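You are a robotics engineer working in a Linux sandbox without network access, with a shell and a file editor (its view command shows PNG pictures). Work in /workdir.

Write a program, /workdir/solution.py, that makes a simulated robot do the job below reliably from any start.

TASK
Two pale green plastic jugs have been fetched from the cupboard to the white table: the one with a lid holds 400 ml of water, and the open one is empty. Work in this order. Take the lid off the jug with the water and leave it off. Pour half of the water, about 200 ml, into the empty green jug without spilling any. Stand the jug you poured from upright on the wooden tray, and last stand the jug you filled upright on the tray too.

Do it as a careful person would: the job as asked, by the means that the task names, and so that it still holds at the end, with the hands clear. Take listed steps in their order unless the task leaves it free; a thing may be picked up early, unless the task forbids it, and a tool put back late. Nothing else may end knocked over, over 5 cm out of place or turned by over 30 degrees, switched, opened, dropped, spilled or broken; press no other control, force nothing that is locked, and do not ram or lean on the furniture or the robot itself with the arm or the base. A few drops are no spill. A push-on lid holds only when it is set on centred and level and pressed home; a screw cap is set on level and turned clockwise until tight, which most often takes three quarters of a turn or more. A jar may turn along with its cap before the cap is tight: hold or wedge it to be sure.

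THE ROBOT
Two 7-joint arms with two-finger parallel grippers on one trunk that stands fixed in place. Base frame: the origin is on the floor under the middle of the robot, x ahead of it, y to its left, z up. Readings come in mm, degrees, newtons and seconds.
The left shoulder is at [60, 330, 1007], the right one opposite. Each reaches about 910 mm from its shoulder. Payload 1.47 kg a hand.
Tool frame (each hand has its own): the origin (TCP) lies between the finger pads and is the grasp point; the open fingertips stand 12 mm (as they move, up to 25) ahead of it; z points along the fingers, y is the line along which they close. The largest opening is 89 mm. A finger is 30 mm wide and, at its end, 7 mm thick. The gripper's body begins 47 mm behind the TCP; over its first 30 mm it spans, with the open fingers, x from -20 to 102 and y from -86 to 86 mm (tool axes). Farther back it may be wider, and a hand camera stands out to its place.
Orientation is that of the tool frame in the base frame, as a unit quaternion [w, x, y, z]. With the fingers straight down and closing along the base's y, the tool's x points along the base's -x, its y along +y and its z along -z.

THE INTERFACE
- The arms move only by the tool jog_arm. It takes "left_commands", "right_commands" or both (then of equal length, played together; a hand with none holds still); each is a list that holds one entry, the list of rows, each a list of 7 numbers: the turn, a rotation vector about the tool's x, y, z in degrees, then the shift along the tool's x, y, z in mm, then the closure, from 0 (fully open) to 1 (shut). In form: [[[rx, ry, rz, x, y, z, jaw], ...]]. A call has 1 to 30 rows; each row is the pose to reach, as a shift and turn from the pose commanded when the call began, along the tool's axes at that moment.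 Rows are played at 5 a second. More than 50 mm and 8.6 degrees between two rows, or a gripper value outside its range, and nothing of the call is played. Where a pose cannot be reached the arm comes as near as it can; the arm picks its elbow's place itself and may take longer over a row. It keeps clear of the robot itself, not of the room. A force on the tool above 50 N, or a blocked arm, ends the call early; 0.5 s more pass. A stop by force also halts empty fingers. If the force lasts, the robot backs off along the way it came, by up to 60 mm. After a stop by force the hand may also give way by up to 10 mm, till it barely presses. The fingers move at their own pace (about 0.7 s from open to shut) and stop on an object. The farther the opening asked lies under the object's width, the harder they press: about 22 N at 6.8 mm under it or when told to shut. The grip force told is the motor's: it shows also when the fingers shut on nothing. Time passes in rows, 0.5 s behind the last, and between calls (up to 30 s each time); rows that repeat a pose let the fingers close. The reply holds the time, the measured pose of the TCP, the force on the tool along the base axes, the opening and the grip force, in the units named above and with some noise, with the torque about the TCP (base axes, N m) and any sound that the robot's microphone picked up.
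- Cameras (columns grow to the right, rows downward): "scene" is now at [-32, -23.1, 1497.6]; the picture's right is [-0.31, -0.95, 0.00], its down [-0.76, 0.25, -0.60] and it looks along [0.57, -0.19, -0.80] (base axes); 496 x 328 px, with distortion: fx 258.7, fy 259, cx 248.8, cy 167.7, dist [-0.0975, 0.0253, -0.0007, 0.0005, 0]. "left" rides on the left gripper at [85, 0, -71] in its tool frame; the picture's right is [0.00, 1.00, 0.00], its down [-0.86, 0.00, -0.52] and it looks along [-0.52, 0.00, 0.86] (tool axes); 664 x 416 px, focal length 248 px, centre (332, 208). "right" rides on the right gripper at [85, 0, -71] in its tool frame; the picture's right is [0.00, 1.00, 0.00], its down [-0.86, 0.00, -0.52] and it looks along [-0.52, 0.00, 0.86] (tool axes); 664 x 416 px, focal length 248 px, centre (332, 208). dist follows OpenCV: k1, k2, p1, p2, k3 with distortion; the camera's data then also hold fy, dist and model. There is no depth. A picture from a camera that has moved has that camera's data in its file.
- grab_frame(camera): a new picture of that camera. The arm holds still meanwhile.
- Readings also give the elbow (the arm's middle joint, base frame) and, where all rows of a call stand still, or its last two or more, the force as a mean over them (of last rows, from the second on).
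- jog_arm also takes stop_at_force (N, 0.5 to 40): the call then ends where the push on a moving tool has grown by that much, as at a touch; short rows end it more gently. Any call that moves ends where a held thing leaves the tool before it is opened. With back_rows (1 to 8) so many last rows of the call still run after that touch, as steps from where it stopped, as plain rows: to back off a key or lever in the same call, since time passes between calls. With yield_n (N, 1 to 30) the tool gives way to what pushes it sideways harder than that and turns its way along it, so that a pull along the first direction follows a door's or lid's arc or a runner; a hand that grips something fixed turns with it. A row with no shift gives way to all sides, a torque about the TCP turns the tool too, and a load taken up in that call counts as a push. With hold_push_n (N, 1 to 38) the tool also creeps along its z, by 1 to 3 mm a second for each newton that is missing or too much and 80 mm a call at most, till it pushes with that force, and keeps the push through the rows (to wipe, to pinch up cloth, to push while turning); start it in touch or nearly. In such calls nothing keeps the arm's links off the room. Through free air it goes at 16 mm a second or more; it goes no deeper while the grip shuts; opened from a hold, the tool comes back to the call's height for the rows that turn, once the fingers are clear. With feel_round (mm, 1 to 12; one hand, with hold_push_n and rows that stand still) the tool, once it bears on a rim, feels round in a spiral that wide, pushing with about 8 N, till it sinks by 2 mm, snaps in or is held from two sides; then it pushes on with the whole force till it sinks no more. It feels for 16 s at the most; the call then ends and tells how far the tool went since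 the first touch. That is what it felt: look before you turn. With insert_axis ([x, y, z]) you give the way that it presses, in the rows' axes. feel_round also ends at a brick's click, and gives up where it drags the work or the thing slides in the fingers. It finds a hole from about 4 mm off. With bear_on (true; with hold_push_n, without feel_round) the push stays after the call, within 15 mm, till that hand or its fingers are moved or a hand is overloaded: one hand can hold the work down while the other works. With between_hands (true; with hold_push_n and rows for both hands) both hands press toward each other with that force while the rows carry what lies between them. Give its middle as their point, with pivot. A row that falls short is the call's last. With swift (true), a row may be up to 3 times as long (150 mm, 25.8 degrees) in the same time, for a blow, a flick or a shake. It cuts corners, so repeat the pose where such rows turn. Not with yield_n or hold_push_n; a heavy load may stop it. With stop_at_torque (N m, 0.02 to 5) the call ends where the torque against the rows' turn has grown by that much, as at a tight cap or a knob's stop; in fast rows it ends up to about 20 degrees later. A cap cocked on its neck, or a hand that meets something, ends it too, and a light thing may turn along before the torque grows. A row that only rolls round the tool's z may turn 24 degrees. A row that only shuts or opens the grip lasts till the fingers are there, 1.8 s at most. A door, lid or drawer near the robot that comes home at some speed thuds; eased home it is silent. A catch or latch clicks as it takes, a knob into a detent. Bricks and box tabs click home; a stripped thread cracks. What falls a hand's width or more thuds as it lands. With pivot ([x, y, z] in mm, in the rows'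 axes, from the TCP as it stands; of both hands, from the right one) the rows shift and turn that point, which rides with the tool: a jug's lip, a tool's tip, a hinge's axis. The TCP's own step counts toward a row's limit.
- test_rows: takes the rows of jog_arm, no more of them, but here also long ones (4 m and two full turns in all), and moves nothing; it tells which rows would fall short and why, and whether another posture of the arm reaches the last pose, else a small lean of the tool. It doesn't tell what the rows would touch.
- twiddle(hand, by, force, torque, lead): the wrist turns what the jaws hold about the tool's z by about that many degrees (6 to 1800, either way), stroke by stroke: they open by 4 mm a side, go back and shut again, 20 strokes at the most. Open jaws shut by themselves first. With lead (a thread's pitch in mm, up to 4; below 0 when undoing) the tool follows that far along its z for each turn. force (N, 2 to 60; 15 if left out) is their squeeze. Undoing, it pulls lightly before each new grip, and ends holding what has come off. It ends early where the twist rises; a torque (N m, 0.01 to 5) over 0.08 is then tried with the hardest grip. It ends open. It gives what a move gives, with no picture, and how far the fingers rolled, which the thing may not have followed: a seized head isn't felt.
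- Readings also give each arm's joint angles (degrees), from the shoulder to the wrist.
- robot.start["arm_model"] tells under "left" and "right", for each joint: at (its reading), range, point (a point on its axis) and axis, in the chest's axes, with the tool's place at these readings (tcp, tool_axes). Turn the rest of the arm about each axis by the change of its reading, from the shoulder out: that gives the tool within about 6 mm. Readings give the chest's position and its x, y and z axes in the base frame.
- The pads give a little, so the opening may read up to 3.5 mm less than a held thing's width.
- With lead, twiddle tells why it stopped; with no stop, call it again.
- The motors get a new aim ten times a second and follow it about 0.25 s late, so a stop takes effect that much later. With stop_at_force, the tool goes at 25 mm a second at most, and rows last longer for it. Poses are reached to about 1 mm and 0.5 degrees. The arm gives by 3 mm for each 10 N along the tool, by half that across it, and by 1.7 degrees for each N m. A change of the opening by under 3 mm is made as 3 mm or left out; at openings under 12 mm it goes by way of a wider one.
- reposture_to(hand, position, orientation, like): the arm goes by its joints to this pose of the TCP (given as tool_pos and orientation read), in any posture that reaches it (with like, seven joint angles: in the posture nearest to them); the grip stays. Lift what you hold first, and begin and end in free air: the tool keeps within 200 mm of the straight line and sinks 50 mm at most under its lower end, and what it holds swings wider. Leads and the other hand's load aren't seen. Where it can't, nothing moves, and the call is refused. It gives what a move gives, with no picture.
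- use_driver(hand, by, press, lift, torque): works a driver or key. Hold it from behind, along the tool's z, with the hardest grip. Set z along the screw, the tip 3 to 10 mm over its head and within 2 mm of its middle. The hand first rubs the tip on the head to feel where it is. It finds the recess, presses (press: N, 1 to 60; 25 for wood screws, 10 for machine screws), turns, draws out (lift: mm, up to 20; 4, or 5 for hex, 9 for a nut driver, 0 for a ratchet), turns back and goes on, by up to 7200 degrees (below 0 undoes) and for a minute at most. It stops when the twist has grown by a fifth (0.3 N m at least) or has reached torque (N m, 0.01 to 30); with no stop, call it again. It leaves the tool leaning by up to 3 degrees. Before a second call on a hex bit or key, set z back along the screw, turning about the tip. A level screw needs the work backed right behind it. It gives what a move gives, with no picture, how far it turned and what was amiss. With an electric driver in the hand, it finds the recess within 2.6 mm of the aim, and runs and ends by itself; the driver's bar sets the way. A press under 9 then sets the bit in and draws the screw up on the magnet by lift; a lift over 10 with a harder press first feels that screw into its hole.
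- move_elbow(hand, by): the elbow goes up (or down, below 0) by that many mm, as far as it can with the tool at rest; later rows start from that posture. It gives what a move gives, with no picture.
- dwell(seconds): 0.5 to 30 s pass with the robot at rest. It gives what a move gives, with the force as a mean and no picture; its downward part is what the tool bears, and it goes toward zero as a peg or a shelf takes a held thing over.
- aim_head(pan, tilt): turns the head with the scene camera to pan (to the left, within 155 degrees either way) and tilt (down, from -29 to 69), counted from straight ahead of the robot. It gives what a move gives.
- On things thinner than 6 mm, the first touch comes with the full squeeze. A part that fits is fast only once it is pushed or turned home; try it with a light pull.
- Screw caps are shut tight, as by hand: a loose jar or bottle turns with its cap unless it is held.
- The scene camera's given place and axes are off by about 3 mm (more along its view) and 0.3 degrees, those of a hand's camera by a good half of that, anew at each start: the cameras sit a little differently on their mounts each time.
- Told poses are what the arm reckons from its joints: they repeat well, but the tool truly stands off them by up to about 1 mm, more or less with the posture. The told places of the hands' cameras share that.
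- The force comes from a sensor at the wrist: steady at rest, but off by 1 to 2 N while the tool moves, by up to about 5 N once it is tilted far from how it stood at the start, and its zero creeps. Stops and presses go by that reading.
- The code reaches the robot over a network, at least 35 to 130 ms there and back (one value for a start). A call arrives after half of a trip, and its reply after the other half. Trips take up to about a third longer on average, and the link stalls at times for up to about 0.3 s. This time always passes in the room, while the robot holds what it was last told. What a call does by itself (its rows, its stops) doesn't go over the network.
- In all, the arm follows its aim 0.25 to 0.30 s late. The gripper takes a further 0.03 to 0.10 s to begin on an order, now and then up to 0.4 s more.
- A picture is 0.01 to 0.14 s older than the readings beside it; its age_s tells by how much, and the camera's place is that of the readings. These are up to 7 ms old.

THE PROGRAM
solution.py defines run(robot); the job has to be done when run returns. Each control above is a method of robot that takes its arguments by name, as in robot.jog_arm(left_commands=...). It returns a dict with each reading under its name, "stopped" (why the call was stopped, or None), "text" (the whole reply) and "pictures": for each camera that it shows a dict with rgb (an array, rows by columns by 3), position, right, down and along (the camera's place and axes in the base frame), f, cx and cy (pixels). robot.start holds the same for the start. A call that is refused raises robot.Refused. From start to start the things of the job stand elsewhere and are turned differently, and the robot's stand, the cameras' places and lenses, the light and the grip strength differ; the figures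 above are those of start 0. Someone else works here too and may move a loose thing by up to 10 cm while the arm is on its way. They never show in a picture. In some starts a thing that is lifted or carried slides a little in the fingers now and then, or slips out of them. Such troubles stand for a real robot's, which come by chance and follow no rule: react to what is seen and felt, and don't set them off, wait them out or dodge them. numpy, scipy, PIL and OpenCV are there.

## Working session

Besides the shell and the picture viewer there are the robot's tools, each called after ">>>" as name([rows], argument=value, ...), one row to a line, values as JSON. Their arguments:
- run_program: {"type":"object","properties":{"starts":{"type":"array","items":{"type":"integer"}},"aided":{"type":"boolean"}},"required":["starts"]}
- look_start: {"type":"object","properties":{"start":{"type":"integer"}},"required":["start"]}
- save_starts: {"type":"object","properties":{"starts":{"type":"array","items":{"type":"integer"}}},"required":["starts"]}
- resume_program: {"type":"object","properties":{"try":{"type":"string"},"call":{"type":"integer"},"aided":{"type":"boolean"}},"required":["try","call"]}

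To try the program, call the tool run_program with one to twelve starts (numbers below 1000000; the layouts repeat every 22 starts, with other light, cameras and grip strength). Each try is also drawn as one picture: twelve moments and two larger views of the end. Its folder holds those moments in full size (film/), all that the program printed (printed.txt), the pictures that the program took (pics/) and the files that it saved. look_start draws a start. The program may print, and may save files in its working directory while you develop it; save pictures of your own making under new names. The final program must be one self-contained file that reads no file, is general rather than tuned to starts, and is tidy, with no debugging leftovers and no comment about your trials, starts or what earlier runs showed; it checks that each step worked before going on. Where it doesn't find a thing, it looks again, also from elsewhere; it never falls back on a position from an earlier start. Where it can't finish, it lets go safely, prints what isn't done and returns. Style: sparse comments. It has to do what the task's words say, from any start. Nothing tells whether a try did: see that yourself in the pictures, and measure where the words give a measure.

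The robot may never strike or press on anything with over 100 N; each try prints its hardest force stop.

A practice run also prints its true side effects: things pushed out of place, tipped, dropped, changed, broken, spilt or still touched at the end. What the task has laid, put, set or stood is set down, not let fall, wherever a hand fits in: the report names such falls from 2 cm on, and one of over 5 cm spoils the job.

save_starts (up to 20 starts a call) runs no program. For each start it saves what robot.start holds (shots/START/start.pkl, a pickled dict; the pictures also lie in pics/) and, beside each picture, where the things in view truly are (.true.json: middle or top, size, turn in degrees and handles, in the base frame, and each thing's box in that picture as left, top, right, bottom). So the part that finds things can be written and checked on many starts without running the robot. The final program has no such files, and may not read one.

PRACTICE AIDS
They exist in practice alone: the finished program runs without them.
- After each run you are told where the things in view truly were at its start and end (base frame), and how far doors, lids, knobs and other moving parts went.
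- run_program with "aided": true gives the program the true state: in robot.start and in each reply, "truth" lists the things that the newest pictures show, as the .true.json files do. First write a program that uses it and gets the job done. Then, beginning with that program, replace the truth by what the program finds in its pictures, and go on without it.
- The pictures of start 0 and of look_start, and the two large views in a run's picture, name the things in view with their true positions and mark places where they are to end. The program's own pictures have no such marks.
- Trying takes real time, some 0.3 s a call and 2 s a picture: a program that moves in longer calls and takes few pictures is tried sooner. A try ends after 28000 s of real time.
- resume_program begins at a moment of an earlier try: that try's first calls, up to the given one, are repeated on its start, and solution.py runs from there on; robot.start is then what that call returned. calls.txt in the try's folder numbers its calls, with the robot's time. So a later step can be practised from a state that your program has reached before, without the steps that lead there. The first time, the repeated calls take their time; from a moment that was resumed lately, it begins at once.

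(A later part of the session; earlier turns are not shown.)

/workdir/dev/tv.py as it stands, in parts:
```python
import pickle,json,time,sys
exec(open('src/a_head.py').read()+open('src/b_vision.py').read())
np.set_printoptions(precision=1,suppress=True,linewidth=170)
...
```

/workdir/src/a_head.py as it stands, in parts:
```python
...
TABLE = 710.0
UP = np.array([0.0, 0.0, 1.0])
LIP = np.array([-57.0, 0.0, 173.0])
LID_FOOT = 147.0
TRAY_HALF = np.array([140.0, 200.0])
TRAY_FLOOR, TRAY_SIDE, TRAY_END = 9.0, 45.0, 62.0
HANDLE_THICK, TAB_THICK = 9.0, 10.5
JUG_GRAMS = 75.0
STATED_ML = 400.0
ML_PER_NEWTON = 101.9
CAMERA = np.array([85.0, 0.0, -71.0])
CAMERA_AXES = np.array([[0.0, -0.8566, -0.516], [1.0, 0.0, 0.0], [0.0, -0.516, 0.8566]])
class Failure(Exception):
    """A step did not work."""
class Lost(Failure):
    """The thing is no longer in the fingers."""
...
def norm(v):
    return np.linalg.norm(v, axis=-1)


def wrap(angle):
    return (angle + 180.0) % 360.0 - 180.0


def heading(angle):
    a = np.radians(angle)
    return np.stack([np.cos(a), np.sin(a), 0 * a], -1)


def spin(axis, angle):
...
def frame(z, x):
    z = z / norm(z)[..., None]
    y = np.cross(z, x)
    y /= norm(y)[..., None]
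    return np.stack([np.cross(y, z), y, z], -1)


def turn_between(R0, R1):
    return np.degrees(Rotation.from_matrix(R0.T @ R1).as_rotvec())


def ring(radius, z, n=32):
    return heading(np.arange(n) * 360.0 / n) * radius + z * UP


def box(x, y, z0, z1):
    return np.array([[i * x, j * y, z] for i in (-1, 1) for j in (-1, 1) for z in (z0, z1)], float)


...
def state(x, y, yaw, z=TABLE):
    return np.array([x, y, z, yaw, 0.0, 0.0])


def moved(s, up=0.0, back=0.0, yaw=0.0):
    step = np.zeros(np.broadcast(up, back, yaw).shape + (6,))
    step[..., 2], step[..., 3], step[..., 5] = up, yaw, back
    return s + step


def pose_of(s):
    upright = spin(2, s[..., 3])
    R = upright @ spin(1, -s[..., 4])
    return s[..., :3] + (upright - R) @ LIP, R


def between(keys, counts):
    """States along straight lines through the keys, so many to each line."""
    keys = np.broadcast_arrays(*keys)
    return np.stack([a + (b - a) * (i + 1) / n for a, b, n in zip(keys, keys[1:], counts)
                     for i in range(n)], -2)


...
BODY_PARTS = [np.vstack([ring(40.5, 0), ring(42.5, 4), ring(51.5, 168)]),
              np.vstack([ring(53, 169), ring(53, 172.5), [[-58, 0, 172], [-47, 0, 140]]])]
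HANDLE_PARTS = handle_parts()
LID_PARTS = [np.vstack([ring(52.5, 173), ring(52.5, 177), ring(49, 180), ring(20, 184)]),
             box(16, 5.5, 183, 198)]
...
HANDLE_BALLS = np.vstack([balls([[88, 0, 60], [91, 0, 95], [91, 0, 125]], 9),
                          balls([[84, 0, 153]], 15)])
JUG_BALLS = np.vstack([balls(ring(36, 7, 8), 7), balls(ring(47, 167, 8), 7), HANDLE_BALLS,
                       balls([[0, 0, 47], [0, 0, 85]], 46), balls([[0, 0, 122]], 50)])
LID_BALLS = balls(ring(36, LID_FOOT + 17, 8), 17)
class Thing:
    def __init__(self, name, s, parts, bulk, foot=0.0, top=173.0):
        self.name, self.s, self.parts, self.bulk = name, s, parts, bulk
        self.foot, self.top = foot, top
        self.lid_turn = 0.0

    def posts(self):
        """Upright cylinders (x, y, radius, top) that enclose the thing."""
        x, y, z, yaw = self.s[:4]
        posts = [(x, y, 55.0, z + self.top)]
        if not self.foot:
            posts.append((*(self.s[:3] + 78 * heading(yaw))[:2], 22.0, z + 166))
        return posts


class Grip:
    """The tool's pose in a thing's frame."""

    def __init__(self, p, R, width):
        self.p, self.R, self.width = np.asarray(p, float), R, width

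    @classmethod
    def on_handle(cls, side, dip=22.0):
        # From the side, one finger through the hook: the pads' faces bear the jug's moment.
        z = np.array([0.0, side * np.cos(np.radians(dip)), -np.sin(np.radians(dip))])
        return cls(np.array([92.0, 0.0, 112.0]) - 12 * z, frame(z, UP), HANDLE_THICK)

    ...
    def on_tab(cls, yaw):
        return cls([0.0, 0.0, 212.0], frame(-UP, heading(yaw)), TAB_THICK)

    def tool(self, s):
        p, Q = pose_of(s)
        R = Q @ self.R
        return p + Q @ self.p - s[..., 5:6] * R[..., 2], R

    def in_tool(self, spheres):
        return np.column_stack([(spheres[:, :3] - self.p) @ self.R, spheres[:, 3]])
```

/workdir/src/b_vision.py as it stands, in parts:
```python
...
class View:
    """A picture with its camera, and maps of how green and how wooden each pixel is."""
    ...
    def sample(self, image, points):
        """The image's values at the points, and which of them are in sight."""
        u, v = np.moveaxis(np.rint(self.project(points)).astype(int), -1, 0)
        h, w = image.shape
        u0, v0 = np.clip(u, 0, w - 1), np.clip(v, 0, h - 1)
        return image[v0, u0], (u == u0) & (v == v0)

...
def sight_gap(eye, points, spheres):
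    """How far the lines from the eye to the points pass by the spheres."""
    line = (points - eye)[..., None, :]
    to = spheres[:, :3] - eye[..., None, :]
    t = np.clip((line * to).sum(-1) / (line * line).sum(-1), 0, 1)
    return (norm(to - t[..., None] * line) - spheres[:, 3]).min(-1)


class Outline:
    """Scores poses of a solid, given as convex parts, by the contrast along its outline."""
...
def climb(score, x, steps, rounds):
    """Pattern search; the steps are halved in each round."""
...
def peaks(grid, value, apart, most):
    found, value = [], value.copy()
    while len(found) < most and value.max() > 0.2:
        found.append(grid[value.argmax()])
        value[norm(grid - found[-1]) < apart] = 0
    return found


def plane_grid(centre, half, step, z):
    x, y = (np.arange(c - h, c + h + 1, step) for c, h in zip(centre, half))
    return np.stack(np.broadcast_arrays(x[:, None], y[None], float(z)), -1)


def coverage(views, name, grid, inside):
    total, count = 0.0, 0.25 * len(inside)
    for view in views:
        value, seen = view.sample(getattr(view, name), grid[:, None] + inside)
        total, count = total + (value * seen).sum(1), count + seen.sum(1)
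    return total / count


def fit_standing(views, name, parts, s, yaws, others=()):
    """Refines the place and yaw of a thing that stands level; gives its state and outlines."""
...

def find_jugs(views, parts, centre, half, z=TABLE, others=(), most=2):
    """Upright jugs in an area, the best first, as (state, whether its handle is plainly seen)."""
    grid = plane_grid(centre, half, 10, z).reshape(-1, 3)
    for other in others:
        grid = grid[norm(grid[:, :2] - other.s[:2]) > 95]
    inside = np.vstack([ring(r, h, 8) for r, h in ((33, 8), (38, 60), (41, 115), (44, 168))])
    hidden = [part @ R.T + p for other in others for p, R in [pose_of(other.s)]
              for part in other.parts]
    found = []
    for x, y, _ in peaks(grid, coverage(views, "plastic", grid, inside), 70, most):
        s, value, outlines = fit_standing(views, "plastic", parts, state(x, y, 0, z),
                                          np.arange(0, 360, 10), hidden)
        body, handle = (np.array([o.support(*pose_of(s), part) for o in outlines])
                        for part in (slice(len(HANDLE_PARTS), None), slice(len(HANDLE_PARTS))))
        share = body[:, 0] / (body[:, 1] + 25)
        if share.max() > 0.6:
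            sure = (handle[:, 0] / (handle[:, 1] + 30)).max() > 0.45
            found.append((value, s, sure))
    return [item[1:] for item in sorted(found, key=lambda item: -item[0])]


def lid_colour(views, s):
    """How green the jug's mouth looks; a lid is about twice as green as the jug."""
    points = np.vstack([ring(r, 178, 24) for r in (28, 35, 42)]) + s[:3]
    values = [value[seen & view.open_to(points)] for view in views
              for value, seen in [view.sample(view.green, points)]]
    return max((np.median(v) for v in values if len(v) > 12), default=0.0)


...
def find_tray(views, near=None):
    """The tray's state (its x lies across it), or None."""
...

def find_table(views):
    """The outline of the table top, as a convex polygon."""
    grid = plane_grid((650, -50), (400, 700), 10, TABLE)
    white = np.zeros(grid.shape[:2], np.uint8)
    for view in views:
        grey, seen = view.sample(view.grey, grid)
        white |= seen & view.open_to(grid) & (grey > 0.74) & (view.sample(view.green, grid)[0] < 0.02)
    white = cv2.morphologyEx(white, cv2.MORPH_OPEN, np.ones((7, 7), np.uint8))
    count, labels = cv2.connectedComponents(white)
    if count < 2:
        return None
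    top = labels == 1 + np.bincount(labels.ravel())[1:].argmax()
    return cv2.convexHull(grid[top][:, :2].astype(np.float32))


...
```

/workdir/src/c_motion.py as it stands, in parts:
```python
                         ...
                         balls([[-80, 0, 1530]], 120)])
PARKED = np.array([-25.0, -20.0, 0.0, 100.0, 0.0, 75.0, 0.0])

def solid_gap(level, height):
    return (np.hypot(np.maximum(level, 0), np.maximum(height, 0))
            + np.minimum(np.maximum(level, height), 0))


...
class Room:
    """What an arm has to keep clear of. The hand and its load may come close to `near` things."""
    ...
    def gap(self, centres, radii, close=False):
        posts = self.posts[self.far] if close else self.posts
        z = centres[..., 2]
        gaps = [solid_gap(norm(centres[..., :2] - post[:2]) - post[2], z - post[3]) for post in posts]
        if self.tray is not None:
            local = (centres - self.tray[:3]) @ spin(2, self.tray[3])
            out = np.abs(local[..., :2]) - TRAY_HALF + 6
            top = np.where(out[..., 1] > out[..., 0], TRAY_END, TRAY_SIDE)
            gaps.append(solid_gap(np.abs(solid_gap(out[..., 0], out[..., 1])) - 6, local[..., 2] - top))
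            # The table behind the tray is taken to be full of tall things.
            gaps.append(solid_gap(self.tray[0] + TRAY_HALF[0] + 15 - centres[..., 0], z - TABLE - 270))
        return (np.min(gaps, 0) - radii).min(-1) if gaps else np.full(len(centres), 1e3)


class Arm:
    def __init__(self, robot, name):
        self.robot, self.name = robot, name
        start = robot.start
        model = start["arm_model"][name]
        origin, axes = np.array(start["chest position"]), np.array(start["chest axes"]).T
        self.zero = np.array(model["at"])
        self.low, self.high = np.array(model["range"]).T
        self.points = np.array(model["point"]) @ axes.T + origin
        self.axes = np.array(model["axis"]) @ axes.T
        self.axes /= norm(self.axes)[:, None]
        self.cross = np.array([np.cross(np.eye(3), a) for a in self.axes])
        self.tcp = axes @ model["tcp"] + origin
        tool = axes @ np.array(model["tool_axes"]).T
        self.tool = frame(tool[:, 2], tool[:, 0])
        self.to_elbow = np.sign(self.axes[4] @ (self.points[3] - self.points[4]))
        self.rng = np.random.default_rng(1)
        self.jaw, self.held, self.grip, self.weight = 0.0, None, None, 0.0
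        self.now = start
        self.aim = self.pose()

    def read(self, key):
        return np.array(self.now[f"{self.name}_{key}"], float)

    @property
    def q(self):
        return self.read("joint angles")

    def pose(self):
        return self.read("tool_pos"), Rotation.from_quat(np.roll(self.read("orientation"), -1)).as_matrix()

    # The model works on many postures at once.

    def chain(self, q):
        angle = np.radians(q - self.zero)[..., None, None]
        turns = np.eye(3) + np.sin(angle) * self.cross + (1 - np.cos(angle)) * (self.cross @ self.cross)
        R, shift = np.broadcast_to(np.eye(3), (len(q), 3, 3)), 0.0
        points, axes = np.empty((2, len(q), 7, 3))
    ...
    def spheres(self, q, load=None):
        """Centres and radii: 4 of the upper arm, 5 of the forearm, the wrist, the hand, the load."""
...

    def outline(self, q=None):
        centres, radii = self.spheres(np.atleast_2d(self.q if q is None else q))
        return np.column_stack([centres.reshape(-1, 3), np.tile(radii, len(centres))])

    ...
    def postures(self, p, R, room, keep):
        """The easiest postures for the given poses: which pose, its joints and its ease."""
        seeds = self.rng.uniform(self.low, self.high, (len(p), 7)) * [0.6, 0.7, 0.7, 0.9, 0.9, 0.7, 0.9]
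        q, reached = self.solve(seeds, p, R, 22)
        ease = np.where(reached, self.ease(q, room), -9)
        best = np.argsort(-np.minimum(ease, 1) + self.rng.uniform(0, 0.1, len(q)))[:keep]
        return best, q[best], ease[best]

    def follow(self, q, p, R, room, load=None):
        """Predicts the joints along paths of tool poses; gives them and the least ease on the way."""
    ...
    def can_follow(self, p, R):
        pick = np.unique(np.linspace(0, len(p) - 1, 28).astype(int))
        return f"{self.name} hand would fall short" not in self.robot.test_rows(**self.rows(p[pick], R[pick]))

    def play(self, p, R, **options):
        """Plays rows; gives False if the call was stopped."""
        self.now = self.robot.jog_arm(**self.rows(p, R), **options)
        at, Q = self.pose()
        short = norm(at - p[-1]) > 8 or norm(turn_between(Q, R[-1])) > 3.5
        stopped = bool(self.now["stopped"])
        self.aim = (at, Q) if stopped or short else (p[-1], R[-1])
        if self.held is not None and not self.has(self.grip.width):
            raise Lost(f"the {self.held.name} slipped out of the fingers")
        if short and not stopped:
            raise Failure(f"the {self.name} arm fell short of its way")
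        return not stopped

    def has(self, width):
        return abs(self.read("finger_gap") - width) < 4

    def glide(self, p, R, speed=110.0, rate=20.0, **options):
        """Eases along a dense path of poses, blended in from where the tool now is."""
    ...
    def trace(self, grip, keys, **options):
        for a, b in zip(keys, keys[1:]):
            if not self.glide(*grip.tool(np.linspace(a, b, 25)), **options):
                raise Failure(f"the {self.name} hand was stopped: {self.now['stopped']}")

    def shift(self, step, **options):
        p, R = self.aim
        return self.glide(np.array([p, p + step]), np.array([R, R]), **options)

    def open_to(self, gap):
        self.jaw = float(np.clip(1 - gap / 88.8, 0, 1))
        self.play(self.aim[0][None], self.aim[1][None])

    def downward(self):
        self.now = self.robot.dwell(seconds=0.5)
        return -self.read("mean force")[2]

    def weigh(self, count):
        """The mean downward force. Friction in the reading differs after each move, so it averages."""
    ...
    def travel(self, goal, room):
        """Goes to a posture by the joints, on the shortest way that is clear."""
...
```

```bash
cd /workdir && python3 - <<'E'
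import re
p='src/a_head.py'; s=open(p).read()
s=s.replace('''    def in_tool(self, spheres):''','''    def state(self, p, R):
        Q = R @ self.R.T
        yaw, tilt = np.degrees(np.arctan2([-Q[0, 1], Q[2, 0]], [Q[1, 1], Q[2, 2]]))
        return np.r_[p + Q @ (LIP - self.p) - spin(2, yaw) @ LIP, yaw, tilt, 0.0]

    def in_tool(self, spheres):''')
s=s.replace('''    def __init__(self, name, s, parts, bulk, foot=0.0, top=173.0):
        self.name, self.s, self.parts, self.bulk = name, s, parts, bulk
        self.foot, self.top = foot, top
        self.lid_turn = 0.0

    def posts(self):
        """Upright cylinders (x, y, radius, top) that enclose the thing."""
        x, y, z, yaw = self.s[:4]
        posts = [(x, y, 55.0, z + self.top)]
        if not self.foot:
            posts.append((*(self.s[:3] + 78 * heading(yaw))[:2], 22.0, z + 166))
        return posts
''','''    """A jug, with or without its lid, or the lid alone."""

    def __init__(self, name, s, jug=True, lid=False):
        self.name, self.s, self.jug, self.lid = name, s, jug, lid
        self.bulk, self.foot = (JUG_BALLS, 0.0) if jug else (LID_BALLS, LID_FOOT)

    @property
    def parts(self):
        return (HANDLE_PARTS + BODY_PARTS) * self.jug + LID_PARTS * self.lid

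    def posts(self):
        """Upright cylinders (x, y, radius, top) that enclose the thing."""
        x, y, z, yaw = self.s[:4]
        handle = (*(self.s[:3] + 78 * heading(yaw))[:2], 22.0, z + 166)
        return [(x, y, 55.0, z + (198 if self.lid else 173))] + [handle] * self.jug
''')
s=s.replace('''    def __init__(self, p, R, width):
        self.p, self.R, self.width = np.asarray(p, float), R, width
''','''    def __init__(self, p, R, width, opening, stations):
        self.p, self.R, self.width, self.opening = np.asarray(p, float), R, width, opening
        # Where the hand stops to look on its way in: so far up, and so far back.
        self.stations = stations
''')
s=s.replace("frame(z, UP), HANDLE_THICK)","frame(z, UP), HANDLE_THICK, 24.0,\n                   [(110, 75), (0, 75), (0, 32)])")
s=s.replace("frame(-UP, heading(yaw)), TAB_THICK)","frame(-UP, heading(yaw)), TAB_THICK, 40.0,\n                   [(0, 100), (0, 35)])")
s=s.replace("np.array([92.0, 0.0, 112.0])","np.array([93.0, 0.0, 112.0])")
s=s.rstrip()+'\n'
open(p,'w').write(s)

p='src/b_vision.py'; s=open(p).read()
old=s[s.index('def find_jugs('):s.index('def lid_colour')]
new='''def surfaces(things):
    return [part @ R.T + p for thing in things for p, R in [pose_of(thing.s)] for part in thing.parts]


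def find_jugs(views, parts, centre, half, z=TABLE, others=(), most=2, guess=()):
    """Upright jugs in an area, the best first, as (state, whether its handle is plainly seen)."""
    grid = plane_grid(centre, half, 10, z).reshape(-1, 3)
    standing = [other.s[:2] for other in others if other.s[2] + other.foot < TABLE + 15]
    for place in standing:
        grid = grid[norm(grid[:, :2] - place) > 95]
    inside = np.vstack([ring(r, h, 8) for r, h in ((33, 8), (38, 60), (41, 115), (44, 168))])
    starts = peaks(grid, coverage(views, "plastic", grid, inside), 70, most)
    found = []
    for x, y, _ in list(guess) + [s for s in starts if all(norm(s - g) > 15 for g in guess)]:
        s, value, outlines = fit_standing(views, "plastic", parts, state(x, y, 0, z),
                                          np.arange(0, 360, 10), surfaces(others))
        body, handle = (np.array([o.support(*pose_of(s), part) for o in outlines])
                        for part in (slice(len(HANDLE_PARTS), None), slice(len(HANDLE_PARTS))))
        if (body[:, 0] / (body[:, 1] + 60)).max() > 0.55 and all(norm(s[:2] - p) > 95 for p in standing):
            found.append((value, s, (handle[:, 0] / (handle[:, 1] + 30)).max() > 0.45))
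    distinct = []
    for _, s, sure in sorted(found, key=lambda item: -item[0]):
        if all(norm(s[:2] - other[:2]) > 95 for other, _ in distinct):
            distinct.append((s, sure))
    return distinct


'''
s=s.replace(old,new)
old=s[s.index('def find_table('):]
new='''def find_free(views):
    """Points of the table top that have bare table all round them, and how much of it."""
    grid = plane_grid((620, -50), (400, 700), 10, TABLE)
    white = np.zeros(grid.shape[:2], np.uint8)
    for view in views:
        grey, seen = view.sample(view.grey, grid)
        bare = (grey > 0.7) & (view.sample(np.maximum(view.plastic, view.wood), grid)[0] < 0.3)
        white |= seen & bare & view.open_to(grid)
    white = cv2.morphologyEx(white, cv2.MORPH_CLOSE, np.ones((3, 3), np.uint8))
    spare = 10 * cv2.distanceTransform(np.pad(white, 1), cv2.DIST_L2, 5)[1:-1, 1:-1]
    return np.column_stack([grid[spare > 55][:, :2], spare[spare > 55]])


def fit_held(views, p, R, grip, parts, others=()):
    """Refines how a jug sits in the fingers of the tool at p, R; gives the grip and its support."""
    def slid(x):
        return Grip(grip.p + [0, x[0], x[1]], spin(0, x[2]) @ grip.R, grip.width, grip.opening, grip.stations)

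    def pose(x):
        Q = R @ slid(x).R.T
        return p - Q @ slid(x).p, Q

    outlines = [Outline(v, v.plastic, parts, *pose(np.zeros(3)), 50.0, surfaces(others)) for v in views]

    def score(x, blur=7.0):
        return sum(o.score(*pose(x), blur) for o in outlines)

    x = max((np.array([y, z, roll], float) for y in (0, -8, 8) for z in (0, -8, 8, 16, 24)
             for roll in (0, -8, 8, -16, 16)), key=score)
    x = climb(score, x, [4, 4, 4], 2)[0]
    x = climb(lambda x: score(x, 2.5), x, [2, 2, 2], 3)[0]
    edge, length = np.array([o.support(*pose(x)) for o in outlines]).T
    return slid(x), (edge / (length + 60)).max()
'''
s=s.replace(old,new)
open(p,'w').write(s)

p='src/c_motion.py'; s=open(p).read()
s=s.replace("PARKED = np.array([-25.0, -20.0, 0.0, 100.0, 0.0, 75.0, 0.0])","PARKED = np.array([-32.0, -20.0, 0.0, 105.0, 24.0, 88.0, 100.0])")
s=s.replace('''            # The table behind the tray is taken to be full of tall things.
            gaps.append(solid_gap(self.tray[0] + TRAY_HALF[0] + 15 - centres[..., 0], z - TABLE - 270))
        return (np.min(gaps, 0) - radii).min(-1) if gaps else np.full(len(centres), 1e3)
''','''        # The table behind the tray, and all of it until that is found, counts as full of tall things.
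        behind = 300.0 if self.tray is None else self.tray[0] + TRAY_HALF[0] + 15
        gaps.append(solid_gap(behind - centres[..., 0], z - TABLE - 270))
        return (np.min(gaps, 0) - radii).min(-1)
''')
s=s.replace('''        if self.held is not None and not self.has(self.grip.width):
            raise Lost(f"the {self.held.name} slipped out of the fingers")
        if short''','''        if self.held is not None:
            self.held.s = self.grip.state(*self.aim)
            if not self.has(self.grip.width):
                raise Lost(f"the {self.held.name} slipped out of the fingers")
        if short''')
s=s.replace('''    def outline(self, q=None):
        centres, radii = self.spheres(np.atleast_2d(self.q if q is None else q))
''','''    def outline(self, q=None, load=None):
        centres, radii = self.spheres(np.atleast_2d(self.q if q is None else q), load)
''')
s=s.replace("self.jaw, self.held, self.grip, self.weight = 0.0, None, None, 0.0","self.jaw, self.held, self.grip, self.tare = 0.0, None, None, 0.0")
s=s.replace('''    def pose(self):
        return self.read''','''    @property
    def load(self):
        return None if self.held is None else self.grip.in_tool(self.held.bulk)

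    def pose(self):
        return self.read''')
open(p,'w').write(s)
E
cat > src/d_plan.py <<'E'


# ---------------------------------------------------------------- planning

CARRY = 80.0
# Tilt, and how far the lip then is short of the other jug's middle and above its rim.
POUR_PATH = np.array([[0, 95, 80], [25, 55, 62], [50, 20, 42], [62, 15, 32], [80, 15, 20.0]])


def pouring(target, yaw, tilt):
    """The states of a jug that is tilted toward the mouth of the jug at target."""
    yaw, tilt = np.broadcast_arrays(yaw, tilt)
    short, above = (np.interp(tilt, POUR_PATH[:, 0], POUR_PATH[:, k])[..., None] for k in (1, 2))
    place = target[:3] + heading(yaw) * (short - LIP[0]) + above * UP
    return np.concatenate([place, np.stack([yaw, tilt, 0 * yaw], -1)], -1)


def tilt_leaving(ml):
    """The tilt at which so much water stays in a jug."""
    tilts, z = np.arange(85.0, 30.0, -1), np.arange(4.5, 172)
    radius = 40.5 + 9 * z / 168
    edge = np.clip(((172 - z) / np.tan(np.radians(tilts))[:, None] - 55) / radius, -1, 1)
    area = radius ** 2 * (np.arcsin(edge) + edge * np.sqrt(1 - edge ** 2) + np.pi / 2)
    return float(np.interp(ml, area.sum(1) / 1000, tilts))


class Way:
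    """A planned way: the posture it starts in, and by the name of each leg its keys and joints."""

    def __init__(self, arm, grip, ease, cost, start, keys, tracks):
        self.arm, self.grip, self.start, self.keys, self.tracks = arm, grip, start, keys, tracks
        self.ease, self.cost = min(ease, 1), cost

    @property
    def worth(self):
        return self.ease - self.cost


def best_of(ways):
    return max((way for way in ways if way.ease > 0.25), key=lambda way: way.worth, default=None)


class Search:
    """A beam search, with random choices, over the ways of one arm with one grip."""
    WIDTH, KEEP = 200, 40

    def __init__(self, arm, grip, q, s, ease):
        self.arm, self.grip, self.rng = arm, grip, arm.rng
        self.start, self.q, self.s, self.ease, self.cost = q, q, s, ease, np.zeros(len(q))
        self.keys, self.tracks = {}, {}

    @classmethod
    def holding(cls, arm):
        return cls(arm, arm.grip, arm.q[None], arm.held.s[None], np.ones(1))

    @classmethod
    def reaching(cls, arm, grip, states, room, keep):
        """Begins at the grip's first station, in any posture, and goes in to the grip."""
        hover = moved(states, *grip.stations[0])
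        pick, q, ease = arm.postures(*grip.tool(hover), room, keep)
        search = cls(arm, grip, q, hover[pick], ease)
        search.cost += norm(q - arm.q) / 2500
        search.go("in", [moved(states[pick], *grip.stations[1]), states[pick]], [3, 2], room)
        return search

    def select(self, pick):
        for name in ("start", "q", "s", "ease", "cost"):
            setattr(self, name, getattr(self, name)[pick])
        for legs in (self.keys, self.tracks):
            legs.update({name: leg[pick] for name, leg in legs.items()})

    def branch(self):
        """Copies the better ways, so that each can go on with several choices."""
        merit = np.minimum(self.ease, 1) - self.cost + self.rng.uniform(0, 0.15, len(self.q))
        order = np.argsort(-merit)[:self.KEEP]
        self.select(np.resize(order, self.WIDTH if len(order) else 0))
        return len(self.q)

    def go(self, name, keys, counts, room, load=None, and_back=False):
        if not len(self.q):
            return
        keys = np.broadcast_arrays(self.s, *keys)
        track, ease = self.arm.follow(self.q, *self.grip.tool(between(keys, counts)), room, load)
        self.keys[name], self.tracks[name] = np.stack(keys, 1), track
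        self.ease = np.minimum(self.ease, ease)
        if not and_back:
            self.q, self.s = track[:, -1], keys[-1]
        self.select(self.ease > 0.25)

    def carry(self, name, goal, room, load):
        """Rises to the goal's height or more, and goes there by way of a random point."""
        n = len(goal)
        raised = moved(self.s, up=np.maximum(goal[:, 2] - self.s[:, 2], 0))
        via = (raised + goal) / 2
        via[:, 2] = raised[:, 2]
        via[:, :2] += self.rng.normal(0, 110, (n, 2)) * self.rng.integers(0, 2, (n, 1))
        over = moved(goal, up=raised[:, 2] - goal[:, 2])
        self.cost += (norm(via[:, :2] - raised[:, :2]) + norm(goal[:, :2] - via[:, :2])) / 3000
        self.cost += np.abs(goal[:, 3] - raised[:, 3]) / 1200
        self.go(name, [raised, via, over], [2, 6, 6], room, load)

    def pour(self, target, room, close_room, load):
        n = self.branch()
        yaw = self.s[:, 3] + self.rng.uniform(-1, 1, n) * self.rng.uniform(0, 170, n)
        self.ease[np.abs(wrap(yaw - target[3])) < 55] = 0
        self.carry("to pour", pouring(target, yaw, 0.0), room, load)
        keys = [pouring(target, self.s[:, 3], tilt) for tilt in POUR_PATH[1:, 0]]
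        self.go("pour", keys, [2, 2, 1, 2], close_room, load, and_back=True)

    def stand(self, places, floor, room, load):
        """Carries the thing to one of the places (x, y, cost), sets it down and backs away."""
        n = self.branch()
        place = places[self.rng.integers(0, len(places), n)]
        goal = self.s * [0, 0, 0, 1, 0, 0]
        goal[:, :2], goal[:, 2] = place[:, :2], floor
        goal[:, 3] += self.rng.uniform(-1, 1, n) * self.rng.uniform(0, 170, n)
        self.cost += place[:, 2]
        self.carry("to stand", moved(goal, up=CARRY), room, load)
        goal = moved(self.s, up=floor - self.s[:, 2])
        self.go("down", [goal], [3], room, load)
        self.leave(room)

    def leave(self, room):
        self.go("out", [moved(self.s, *station) for station in self.grip.stations[1::-1]], [2, 2], room)

    def ways(self, most=1):
        order = np.argsort(self.cost - np.minimum(self.ease, 1))
        order = order[np.sort(np.unique(self.start[order], axis=0, return_index=True)[1])][:most]
        return [Way(self.arm, self.grip, self.ease[i], self.cost[i], self.start[i],
                    *({name: leg[i] for name, leg in legs.items()} for legs in (self.keys, self.tracks)))
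                for i in order]
E
cat > src/e_job.py <<'E'


# ---------------------------------------------------------------- the job

class Job:
    def __init__(self, robot):
        self.robot = robot
        self.arms = [Arm(robot, name) for name in ("left", "right")]
        self.things, self.full, self.empty, self.tray, self.free = [], None, None, None, None
        self.water, self.poured, self.lag = None, 0.0, POUR_LAG

    def other(self, arm):
        return self.arms[arm is self.arms[0]]

    def holder(self, thing):
        return next((arm for arm in self.arms if arm.held is thing), None)

    def room(self, arm, near=(), without=(), other=None):
        things = [t for t in self.things if t is not arm.held and t not in without]
        if other is None:
            other = self.other(arm).outline(load=self.other(arm).load)
        return Room(things, self.tray, other, near)

    def park(self, *arms):
        for arm in arms:
            arm.travel(PARKED, self.room(arm))

    # Looking.

    def look(self, *arms, scene=True):
        views = []
        for name in [arm.name for arm in arms] + ["scene"] * scene:
            blockers = np.vstack([arm.outline()[:9 if arm.name == name else None] for arm in self.arms])
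            views.append(View(self.robot.grab_frame(camera=name)["pictures"][name], blockers))
        return views

    def watch(self, arm, points, way=None):
        """Takes a free hand to where its camera sees the points, clear of the other arm's way."""
        worker = self.other(arm)
        track = np.vstack([worker.q] + ([] if way is None else [t[::2] for t in way.tracks.values()]))
        room = self.room(arm, other=worker.outline(track, worker.load))
        n, rng = 500, arm.rng
        slope = np.radians(rng.uniform(30, 62, (n, 1)))
        along = heading(rng.uniform(0, 360, n)) * np.cos(slope) - UP * np.sin(slope)
        R = frame(along, np.cross(along, UP)) @ spin(2, rng.uniform(-40, 40, n)) @ CAMERA_AXES.T
        eyes = points.mean(0) - along * rng.uniform(330, 470, (n, 1))
        pick, q, ease = arm.postures(eyes - R @ CAMERA, R, room, 80)
        there = way.tracks[next(iter(way.tracks))][-1] if way else worker.q
        sight = sight_gap(eyes[pick][:, None], points, worker.outline(there, worker.load)).min(1)
        merit = np.minimum(ease, 1) + np.clip(sight / 60, -1, 0.5) - norm(q - arm.q) / 700
        best = np.argmax(np.where(ease > 0.7, merit, -99))
        arm.travel(q[best] if ease[best] > 0.7 else PARKED, self.room(arm))

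    def survey(self):
        for attempt, pan in enumerate((-8, -25, 15, -8)):
            self.robot.aim_head(pan=pan, tilt=52)
            for arm in self.arms:
                if attempt:
                    self.watch(arm, np.array([[550.0, 200.0 if arm.name == "left" else -250.0, TABLE + 80]]))
            self.park(*self.arms * (not attempt))
            views = self.look(*self.arms)
            jugs = find_jugs(views, HANDLE_PARTS + BODY_PARTS, (560, -50), (300, 550), most=4)[:2]
            jugs.sort(key=lambda jug: lid_colour(views, jug[0]))
            tray = find_tray(views)
            if len(jugs) == 2 and tray is not None and lid_colour(views, jugs[1][0]) > LID_GREEN:
                self.empty, self.full = Thing("empty jug", jugs[0][0]), Thing("full jug", jugs[1][0], lid=True)
                self.things, self.tray, self.free = [self.full, self.empty], tray, find_free(views)
                self.locate(self.full, views)
                middle = (self.full.s + self.empty.s + tray) / 3
                self.robot.aim_head(pan=float(np.degrees(np.arctan2(middle[1], middle[0]))), tilt=50)
                return
        raise Failure("the two jugs and the tray were not all seen")

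    def locate(self, jug, views):
        """Looks for a standing jug around where it was; tells whether it was seen with its handle."""
        others = [t for t in self.things if t is not jug]
        found = find_jugs(views, jug.parts, jug.s[:2], (140, 140), jug.s[2], others, guess=[jug.s[:3]])
        if not found:
            return False
        s, sure = found[0]
        unmoved = norm(s[:2] - jug.s[:2]) < 10
        s[3] = jug.s[3] + wrap(s[3] - jug.s[3]) * (sure or not unmoved)
        jug.s = s
        return sure or unmoved

    def locate_tray(self, views):
        found = find_tray(views, self.tray)
        if found is not None:
            self.tray = found
        return found is not None

    def seek(self, locate, points, arms):
        """Looks until `locate` is satisfied, from other places too; gives the last views."""
        for attempt in range(4):
            views = self.look(*self.arms)
            if locate(views):
                return views
            for arm in arms:
                self.watch(arm, points + arm.rng.normal(0, 25, 3))
        raise Failure("a thing is no longer in sight")

    def check_grip(self, arm, views):
        """Follows a slide of the held jug in the fingers."""
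        others = [t for t in self.things if t is not arm.held]
        grip, support = fit_held(views, *arm.pose(), arm.grip, arm.held.parts, others)
        slid = norm(grip.p - arm.grip.p) > 3 or norm(turn_between(grip.R, arm.grip.R)) > 2.5
        if support > 0.5 and slid:
            arm.grip = grip
            arm.held.s = grip.state(*arm.aim)

    # Planning.

    def tray_places(self, jug):
        across, along = (a.ravel() for a in np.meshgrid(np.arange(-50, 51, 10), np.arange(-115, 116, 10)))
        local = np.column_stack([across, along, 0 * along])[np.abs(along) > 70]
        places = local @ spin(2, self.tray[3]).T + self.tray[:3]
        places[:, 2] = norm(np.abs(local) - [0, 100, 0]) / 400
        for other in self.things:
            if other is not jug:
                places = places[norm(places[:, :2] - other.s[:2]) > 145]
        return places

    def table_places(self, thing):
        places = np.column_stack([self.free[:, :2], np.maximum(100 - self.free[:, 2], 0) / 120])
        for other in self.things:
            if other is not thing:
                apart = norm(places[:, :2] - other.s[:2])
                places[:, 2] += np.maximum(220 - apart, 0) / 250
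                places = places[apart > 125]
        order = np.argsort(places[:, 2] + norm(places[:, :2] - thing.s[:2]) / 2000)
        return places[order[:max(len(order) // 2, 60)]]

    def plan_onward(self, search, jug, pour, other=None):
        """Adds the rest of the jug's way to a search: the pour if asked, and the tray."""
        arm, load = search.arm, search.grip.in_tool(jug.bulk)
        room = self.room(arm, without=[jug], other=other)
        if pour:
            search.pour(self.empty.s, room, self.room(arm, [self.empty], [jug], other), load)
        search.stand(self.tray_places(jug), TABLE + TRAY_FLOOR, room, load)
        return search

    def plan_tab(self, arm, s, other, onward):
        """The best way to take the lid of a jug at s by its tab, and to go on from there."""
        room = self.room(arm, near=[self.full], other=other)
        ways = []
        for yaw in (0.0, 180.0):
            search = Search.reaching(arm, Grip.on_tab(yaw), np.tile(s, (70, 1)), room, 25)
            onward(search, room)
            ways += search.ways()
        return best_of(ways)

    def plan_turn(self, arm, yaw):
        def twist(search, room):
            by = wrap(yaw - self.full.s[3])
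            by = by - 360 * np.sign(by) * (search.rng.uniform(size=search.branch()) < 0.3)
            search.cost += np.abs(by) / 1200
            search.go("turn", [moved(search.s, yaw=by)], [14], room, search.grip.in_tool(HANDLE_BALLS))
            search.leave(room)

        return self.plan_tab(arm, self.full.s, self.other(arm).outline(PARKED), twist)

    def plan_lid(self, arm, s, other):
        lid = Thing("lid", s, jug=False, lid=True)

        def take_away(search, room):
            search.go("pull", [moved(search.s, up=LID_PULL)], [1], room)
            search.stand(self.table_places(lid), TABLE - LID_FOOT, room, search.grip.in_tool(lid.bulk))

        return self.plan_tab(arm, s, other, take_away)

    def plan_handle(self, jug, pour, turning):
        """The best way to take a jug by its handle, with the turn that has to come first, if any."""
        ways = []
        for arm in self.arms:
            parked = self.other(arm).outline(PARKED)
            for side in (1, -1):
                turn = arm.rng.uniform(-180, 180, 400) if turning else np.zeros(150)
                search = Search.reaching(arm, Grip.on_handle(side), moved(jug.s, yaw=turn),
                                         self.room(arm, near=[jug], other=parked), len(turn) // 3)
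                ways += self.plan_onward(search, jug, pour, parked).ways(4)
        checked = []
        for way in sorted(ways, key=lambda way: -way.worth):
            if checked and best_of(checked) and best_of(checked).worth >= way.worth:
                break
            helper, s = self.other(way.arm), way.keys["in"][-1]
            way.turn = self.plan_turn(helper, s[3]) if turning else None
            needed = [way.turn] * turning
            if jug.lid:
                needed.append(self.plan_lid(helper, s, way.arm.outline(way.tracks["in"][-1])))
            way.ease = min([way.ease] + [part.ease if part else 0 for part in needed])
            checked.append(way)
        return best_of(checked)

    # Handling.

    def close_in(self, way, jug):
        """Brings the hand to its grip, looking at each station; False if the jug has been moved."""
        arm, grip, planned = way.arm, way.grip, way.keys["in"][-1]
        arm.open_to(grip.opening)
        arm.travel(way.start, self.room(arm))
        arm.grip = grip
        stations = grip.stations + [(0, 0)]
        for station, following in zip(stations, stations[1:]):
            for _ in range(4):
                expected = jug.s
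                seen = self.locate(jug, self.look(arm, scene=station == stations[0]))
                if not seen or norm(jug.s[:2] - planned[:2]) > 25 or abs(wrap(jug.s[3] - planned[3])) > 15:
                    self.withdraw(arm)
                    return False
                if following != (0, 0) or norm(grip.tool(jug.s)[0] - grip.tool(expected)[0]) < 3:
                    break
                arm.trace(grip, [moved(jug.s, *station)] * 2, speed=30)
            if following == (0, 0) and grip.width == HANDLE_THICK:
                arm.tare = arm.weigh(10)
            arm.trace(grip, [moved(jug.s, *station), moved(jug.s, *following)],
                      speed=30 if following == (0, 0) else 80)
        arm.open_to(0)
        if not arm.has(grip.width):
            raise Failure(f"the {arm.name} hand did not get its grip on the {jug.name}")
        return True

    def withdraw(self, arm):
        """Lets go, and backs away to the grip's first station."""
        grip, arm.held, arm.grip = arm.grip, None, None
        if grip is not None:
            arm.open_to(grip.opening)
            up, back = grip.stations[0]
            arm.shift(-back * arm.aim[1][:, 2], speed=50)
            arm.shift(up * UP)

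    def take(self, jug, pour):
        """Takes a standing jug by its handle; a jug with its lid on is first turned where that helps."""
        turned = False
        for attempt in range(7):
            if self.holder(jug):
                return self.holder(jug)
            self.park(*self.arms)
            views = self.seek(lambda views: self.locate(jug, views), ring(70, 110, 4) + jug.s[:3], self.arms)
            self.park(*self.arms)
            self.locate_tray(views)
            if pour:
                self.locate(self.empty, views)
            way = self.plan_handle(jug, pour, False)
            if jug.lid and (way is None or way.ease < (0.4 if turned else 0.8)):
                way = best_of(filter(None, [way, self.plan_handle(jug, pour, True)]))
            if way is None:
                continue
            if way.turn is None:
                if self.close_in(way, jug):
                    way.arm.held = jug
            elif self.close_in(way.turn, jug):
                first, last = way.turn.keys["turn"]
                goal = moved(jug.s, yaw=last[3] - first[3])
                way.turn.arm.trace(way.turn.grip, [jug.s, goal], rate=25)
                jug.s, turned = goal, True
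                self.withdraw(way.turn.arm)
        raise Failure(f"found no way to take the {jug.name}")

    def set_down(self, arm, floor):
        """Lowers the held thing until it bears on what is under it, and lets go."""
        thing = arm.held
        floor -= thing.foot
        above = state(*thing.s[[0, 1, 3]], min(floor + 28, thing.s[2]))
        arm.trace(arm.grip, [thing.s, above], speed=70)
        hanging = arm.downward()
        while not arm.shift((floor - 8 - thing.s[2]) * UP, speed=5, stop_at_force=3.0):
            if hanging - arm.downward() > (1.8 if thing.jug else 0.8) or thing.s[2] < floor + 2:
                break
        else:
            if hanging - arm.downward() < 1.5:
                raise Failure(f"nothing was felt under the {thing.name}")
        thing.s = state(*thing.s[[0, 1, 3]], floor)
        self.withdraw(arm)

    def bring(self, arm, pour):
        """Carries the held jug up to the other jug or over the tray, and follows if that is moved."""
        jug, leg = arm.held, "to pour" if pour else "to stand"
        for attempt in range(6):
            goal = self.empty.s if pour else self.tray
            way = best_of(self.plan_onward(Search.holding(arm), jug, pour).ways())
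            keys = [] if way is None else [*way.keys[leg], *way.keys["pour" if pour else "down"]]
            if not keys or not arm.can_follow(*arm.grip.tool(between(keys, [6] * len(keys)))):
                self.park(self.other(arm))
                continue
            if pour:
                points = np.vstack([ring(50, 173, 4), ring(42, 20, 4)]) + goal[:3]
                way.tracks = {name: way.tracks[name] for name in (leg, "pour")}
            else:
                points = box(*TRAY_HALF, TRAY_SIDE, TRAY_SIDE)[::2] @ spin(2, goal[3]).T + goal[:3]
            self.watch(self.other(arm), points, way)
            arm.trace(arm.grip, way.keys[leg], speed=70)
            locate = (lambda views: self.locate(self.empty, views)) if pour else self.locate_tray
            self.check_grip(arm, self.seek(locate, points, [self.other(arm)]))
            if norm((self.empty.s if pour else self.tray)[:2] - goal[:2]) < 18:
                return
        raise Failure(f"found no way to carry the {jug.name}")

    # The steps.

    def take_lid_off(self):
        jug = self.full
        for attempt in range(4):
            holder = self.take(jug, pour=True)
            arm = self.other(holder)
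            way = self.plan_lid(arm, jug.s, holder.outline())
            if way is None or not self.close_in(way, jug):
                continue
            arm.held = lid = Thing("lid", jug.s, jug=False, lid=True)
            before = arm.downward()
            arm.shift(LID_PULL * UP, speed=7)
            if arm.downward() - before > 6:
                raise Failure("the lid did not come off")
            jug.lid = False
            self.things.append(lid)
            arm.trace(arm.grip, [lid.s, *way.keys["to stand"][1:]])
            self.set_down(arm, TABLE)
            if lid_colour(self.look(arm, holder), jug.s) < LID_GREEN:
                return
        raise Failure("the lid is still on the jug")

    def tip(self, arm, tilt, rate):
        jug = arm.held
        path = pouring(self.empty.s, jug.s[3], np.linspace(jug.s[4], tilt, 40))
        if not arm.glide(*arm.grip.tool(path), speed=50, rate=rate):
            raise Failure("the jug met something while it was tilted")

    def pour_half(self):
        arm = self.take(self.full, pour=True)
        if self.water is None:
            arm.shift(20 * UP, speed=30)
            self.water = (arm.weigh(10) - arm.tare) * ML_PER_NEWTON - JUG_GRAMS
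        wanted = (self.water + STATED_ML) / 4
        self.bring(arm, pour=True)
        level = min(tilt_leaving(self.water) - 6, 54)
        self.tip(arm, level, 10)
        start = arm.weigh(16) * ML_PER_NEWTON + self.poured
        for share in (0.55, 1, 1, 1):
            if self.poured > wanted - 14:
                break
            if self.poured > share * wanted - 30 and share < 1:
                continue
            before = self.empty.s
            views = self.seek(lambda views: self.locate(self.empty, views),
                              ring(50, 173, 4) + before[:3], [self.other(arm)])
            self.check_grip(arm, views)
            if norm(self.empty.s[:2] - before[:2]) > 18:
                raise Failure("the empty jug was moved")
            self.tip(arm, level, 10)
            tilt = min(tilt_leaving(self.water - share * wanted) + self.lag, POUR_PATH[-1, 0])
            self.tip(arm, tilt_leaving(self.water - self.poured), 4)
            self.tip(arm, tilt, 1.2)
            self.robot.dwell(seconds=7)
            self.tip(arm, level, 6)
            self.poured = start - arm.weigh(16) * ML_PER_NEWTON
            self.lag = tilt - tilt_leaving(self.water - self.poured)
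        self.tip(arm, 0, 10)
        print(f"Poured about {self.poured:.0f} ml of {self.water:.0f} ml.")
        if self.poured < wanted - 35:
            raise Failure("too little water ran out")

    def stand_on_tray(self, jug):
        arm = self.take(jug, pour=False)
        self.bring(arm, pour=False)
        self.set_down(arm, TABLE + TRAY_FLOOR)
        self.park(arm, self.other(arm))
        views = self.seek(lambda views: self.locate(jug, views), ring(60, 110, 4) + jug.s[:3], self.arms)
        self.locate_tray(views)
        if (np.abs((jug.s[:3] - self.tray[:3]) @ spin(2, self.tray[3]))[:2] > TRAY_HALF - 50).any():
            raise Failure(f"the {jug.name} is not on the tray")


def run(robot):
    job = Job(robot)
    steps = [("find the jugs and the tray", job.survey),
             ("take the lid off", job.take_lid_off),
             ("pour half of the water", job.pour_half),
             ("stand the jug poured from on the tray", lambda: job.stand_on_tray(job.full)),
             ("stand the filled jug on the tray", lambda: job.stand_on_tray(job.empty))]
    for name, step in steps:
        step()
E
sed -i 's/^STATED_ML = 400.0/STATED_ML = 400.0\nLID_PULL = 50.0\nLID_GREEN = 0.11\nPOUR_LAG = 3.5/' src/a_head.py
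cat > dev/lib.py <<'E'
import pickle, json, time, sys, os, glob
exec(''.join(open(f).read() for f in sorted(glob.glob('src/*.py'))))
np.set_printoptions(precision=1,suppress=True,linewidth=190)
class R0:
    def __init__(s,i): s.start=pickle.load(open(f'shots/{i}/start.pkl','rb'))
def truth(i):
    T=json.load(open(f'shots/{i}/pics/000_scene.true.json'))['things']
    J=sorted([state(*(np.array(t['centre'])-19.5*heading(t['yaw']-90))[:2],wrap(t['yaw']-90)) for t in T if t['name']=='jug'],key=lambda s:s[1])
    tr=[t for t in T if t['name']=='tray'][0]
    return J[0],J[1],state(*tr['top'][:2],wrap(tr['yaw']+90))
def setq(arm,q):
    p,R=arm.chain(np.array([q],float))[:2]
    arm.now=dict(arm.now); arm.now[arm.name+'_joint angles']=list(q); arm.now[arm.name+'_tool_pos']=p[0]
    arm.now[arm.name+'_orientation']=np.roll(Rotation.from_matrix(R[0]).as_quat(),1); arm.aim=arm.pose()
E
cat > dev/tp.py <<'E'
exec(open('dev/lib.py').read())
for i in map(int,sys.argv[1:]):
    r=R0(i); job=Job(r); A,B,T=truth(i)
    job.full,job.empty=Thing('full',A,lid=True),Thing('empty',B); job.things=[job.full,job.empty]; job.tray=T
    V=[View(r.start['pictures'][c],np.vstack([a.outline()[:9 if a.name==c else None] for a in job.arms])) for c in ('scene','left','right')]
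    job.free=find_free(V)
    for a in job.arms: setq(a,PARKED)
    t=time.time(); out=[f'{i} A {A[[0,1,3]]} B {B[[0,1,3]]} free {len(job.free)}']
    def d(w): return 'None' if w is None else f"{w.arm.name[0]}{int(np.sign(w.grip.R[1,2])):+d} e{w.ease:.2f} c{w.cost:.2f}"
    w0=job.plan_handle(job.full,True,False); out.append(d(w0))
    w=w0
    if w0 is None or w0.ease<0.8:
        w=best_of(filter(None,[w0,job.plan_handle(job.full,True,True)])); out.append('turn '+d(w))
    if w is not None:
        out.append(f"grasp {wrap(w.keys['in'][-1][3]):.0f} pour {wrap(w.keys['pour'][-1][3]):.0f} at {w.keys['down'][-1][:2]-T[:2]}")
        job.full.s=w.keys['down'][-1]; job.full.lid=False
        out.append('B '+d(job.plan_handle(job.empty,False,False)))
    print(*out,f'{time.time()-t:.1f}s',sep=' | ',flush=True)
E
OMP_NUM_THREADS=1 python3 dev/tp.py 0 1 2 3 4 5 6 7 8 9 10 & OMP_NUM_THREADS=1 python3 dev/tp.py 11 12 13 14 15 16 17 18 19 20 21; wait
```

```text
0 A [ 579.8 -308.1 -120. ] B [ 582.6 -118.5   86. ] free 1706 | None | turn None | 7.4s
11 A [ 485.  -245.8 -111. ] B [506.3 -43.8  41. ] free 1457 | None | turn l+1 e0.77 c0.45 | grasp -174 pour -175 at [-10. -75.] | B l-1 e1.00 c0.26 | 8.3s
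1 A [ 500.3 -183.4  109. ] B [483.3  10.3 160. ] free 1740 | None | turn l+1 e0.28 c0.36 | grasp -146 pour -111 at [-50. -95.] | B l+1 e1.00 c0.22 | 10.2s
12 A [ 514.4 -245.5   94. ] B [ 511.   157.4 -167. ] free 1442 | None | turn l-1 e0.46 c0.36 | grasp 52 pour 20 at [-10.  95.] | B r-1 e1.00 c0.24 | 9.3s
2 A [ 474.3 -106.6 -109. ] B [557.6  90.7 -74. ] free 1598 | r-1 e0.59 c0.45 | turn r-1 e0.81 c0.46 | grasp -123 pour -152 at [ -40. -115.] | B l+1 e0.95 c0.23 | 9.2s
13 A [ 529.8 -326.1 -120. ] B [500.7 -80.7 -43. ] free 1636 | l+1 e0.44 c0.45 | turn l+1 e0.44 c0.45 | grasp -120 pour -151 at [ 0. 75.] | B r+1 e0.90 c0.31 | 9.3s
3 A [ 486.7 -262.6  127. ] B [524.9  27.1 -12. ] free 2477 | None | turn l-1 e0.32 c0.52 | grasp 59 pour 103 at [-20.  85.] | B r+1 e1.00 c0.32 | 6.3s
14 A [ 466.5 -196.2  -54. ] B [446.3   5.6  16. ] free 1130 | None | turn None | 13.7s
4 A [ 390.6 -215.3   -5. ] B [401.3  34.4 -16. ] free 1461 | None | turn l+1 e0.43 c0.42 | grasp -117 pour -148 at [  10. -115.] | B l-1 e1.00 c0.24 | 9.7s
15 A [ 529.8 -314.1 -120. ] B [513.7 -51.6 -71. ] free 2064 | None | turn None | 4.5s
5 A [ 514.  -202.4  128. ] B [491.2   3.1  24. ] free 1735 | None | turn l-1 e0.29 c0.40 | grasp 103 pour 126 at [ 10. 105.] | B r+1 e0.96 c0.33 | 6.9s
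16 A [ 525.3 -260.8   41. ] B [592.5  31.7 179. ] free 1400 | l-1 e0.34 c0.55 | turn l+1 e0.74 c0.39 | grasp -141 pour -125 at [-40. -85.] | B l+1 e1.00 c0.19 | 8.4s
6 A [ 404.3 -104.1  -76. ] B [577.3  18.4 -85. ] free 2342 | None | turn l+1 e0.64 c0.39 | grasp 136 pour 145 at [-10. 105.] | B r+1 e1.00 c0.27 | 5.5s
7 A [ 508.  -255.6  -84. ] B [524.5 -17.8 126. ] free 1770 | None | turn None | 5.3s
17 A [ 453.6 -290.2   80. ] B [454.3 -92.2  25. ] free 1476 | None | turn l+1 e0.25 c0.42 | grasp -167 pour -149 at [-10.  85.] | B r+1 e1.00 c0.40 | 7.7s
18 A [ 529.8 -324.1 -120. ] B [533.1 -74.7 -99. ] free 2498 | None | turn None | 6.0s
8 A [ 441.9 -252.3   81. ] B [451.1  18.2  30. ] free 1533 | l-1 e0.49 c0.58 | turn l-1 e0.50 c0.58 | grasp 89 pour 125 at [-40. -85.] | B l-1 e0.95 c0.25 | 8.2s
19 A [ 503.1 -209.9 -102. ] B [513.   -4.5  90. ] free 1622 | None | turn l-1 e0.29 c0.47 | grasp 97 pour 149 at [ 20. 105.] | B r-1 e1.00 c0.22 | 7.1s
9 A [ 529.8 -260.1 -120. ] B [ 505.6 -102.2   80. ] free 1788 | None | turn None | 5.8s
10 A [ 529.8 -367.1 -120. ] B [ 524.7 -175.5  -92. ] free 1734 | None | turn None | 3.9s
20 A [ 531.9 -258.2 -150. ] B [533.   15.2 -35. ] free 3558 | None | turn l-1 e0.37 c0.57 | grasp 64 pour 122 at [20. 75.] | B r+1 e1.00 c0.29 | 10.3s
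21 A [ 437.5 -271.2 -126. ] B [ 441.8   74.  -165. ] free 1379 | None | turn None | 4.2s
```

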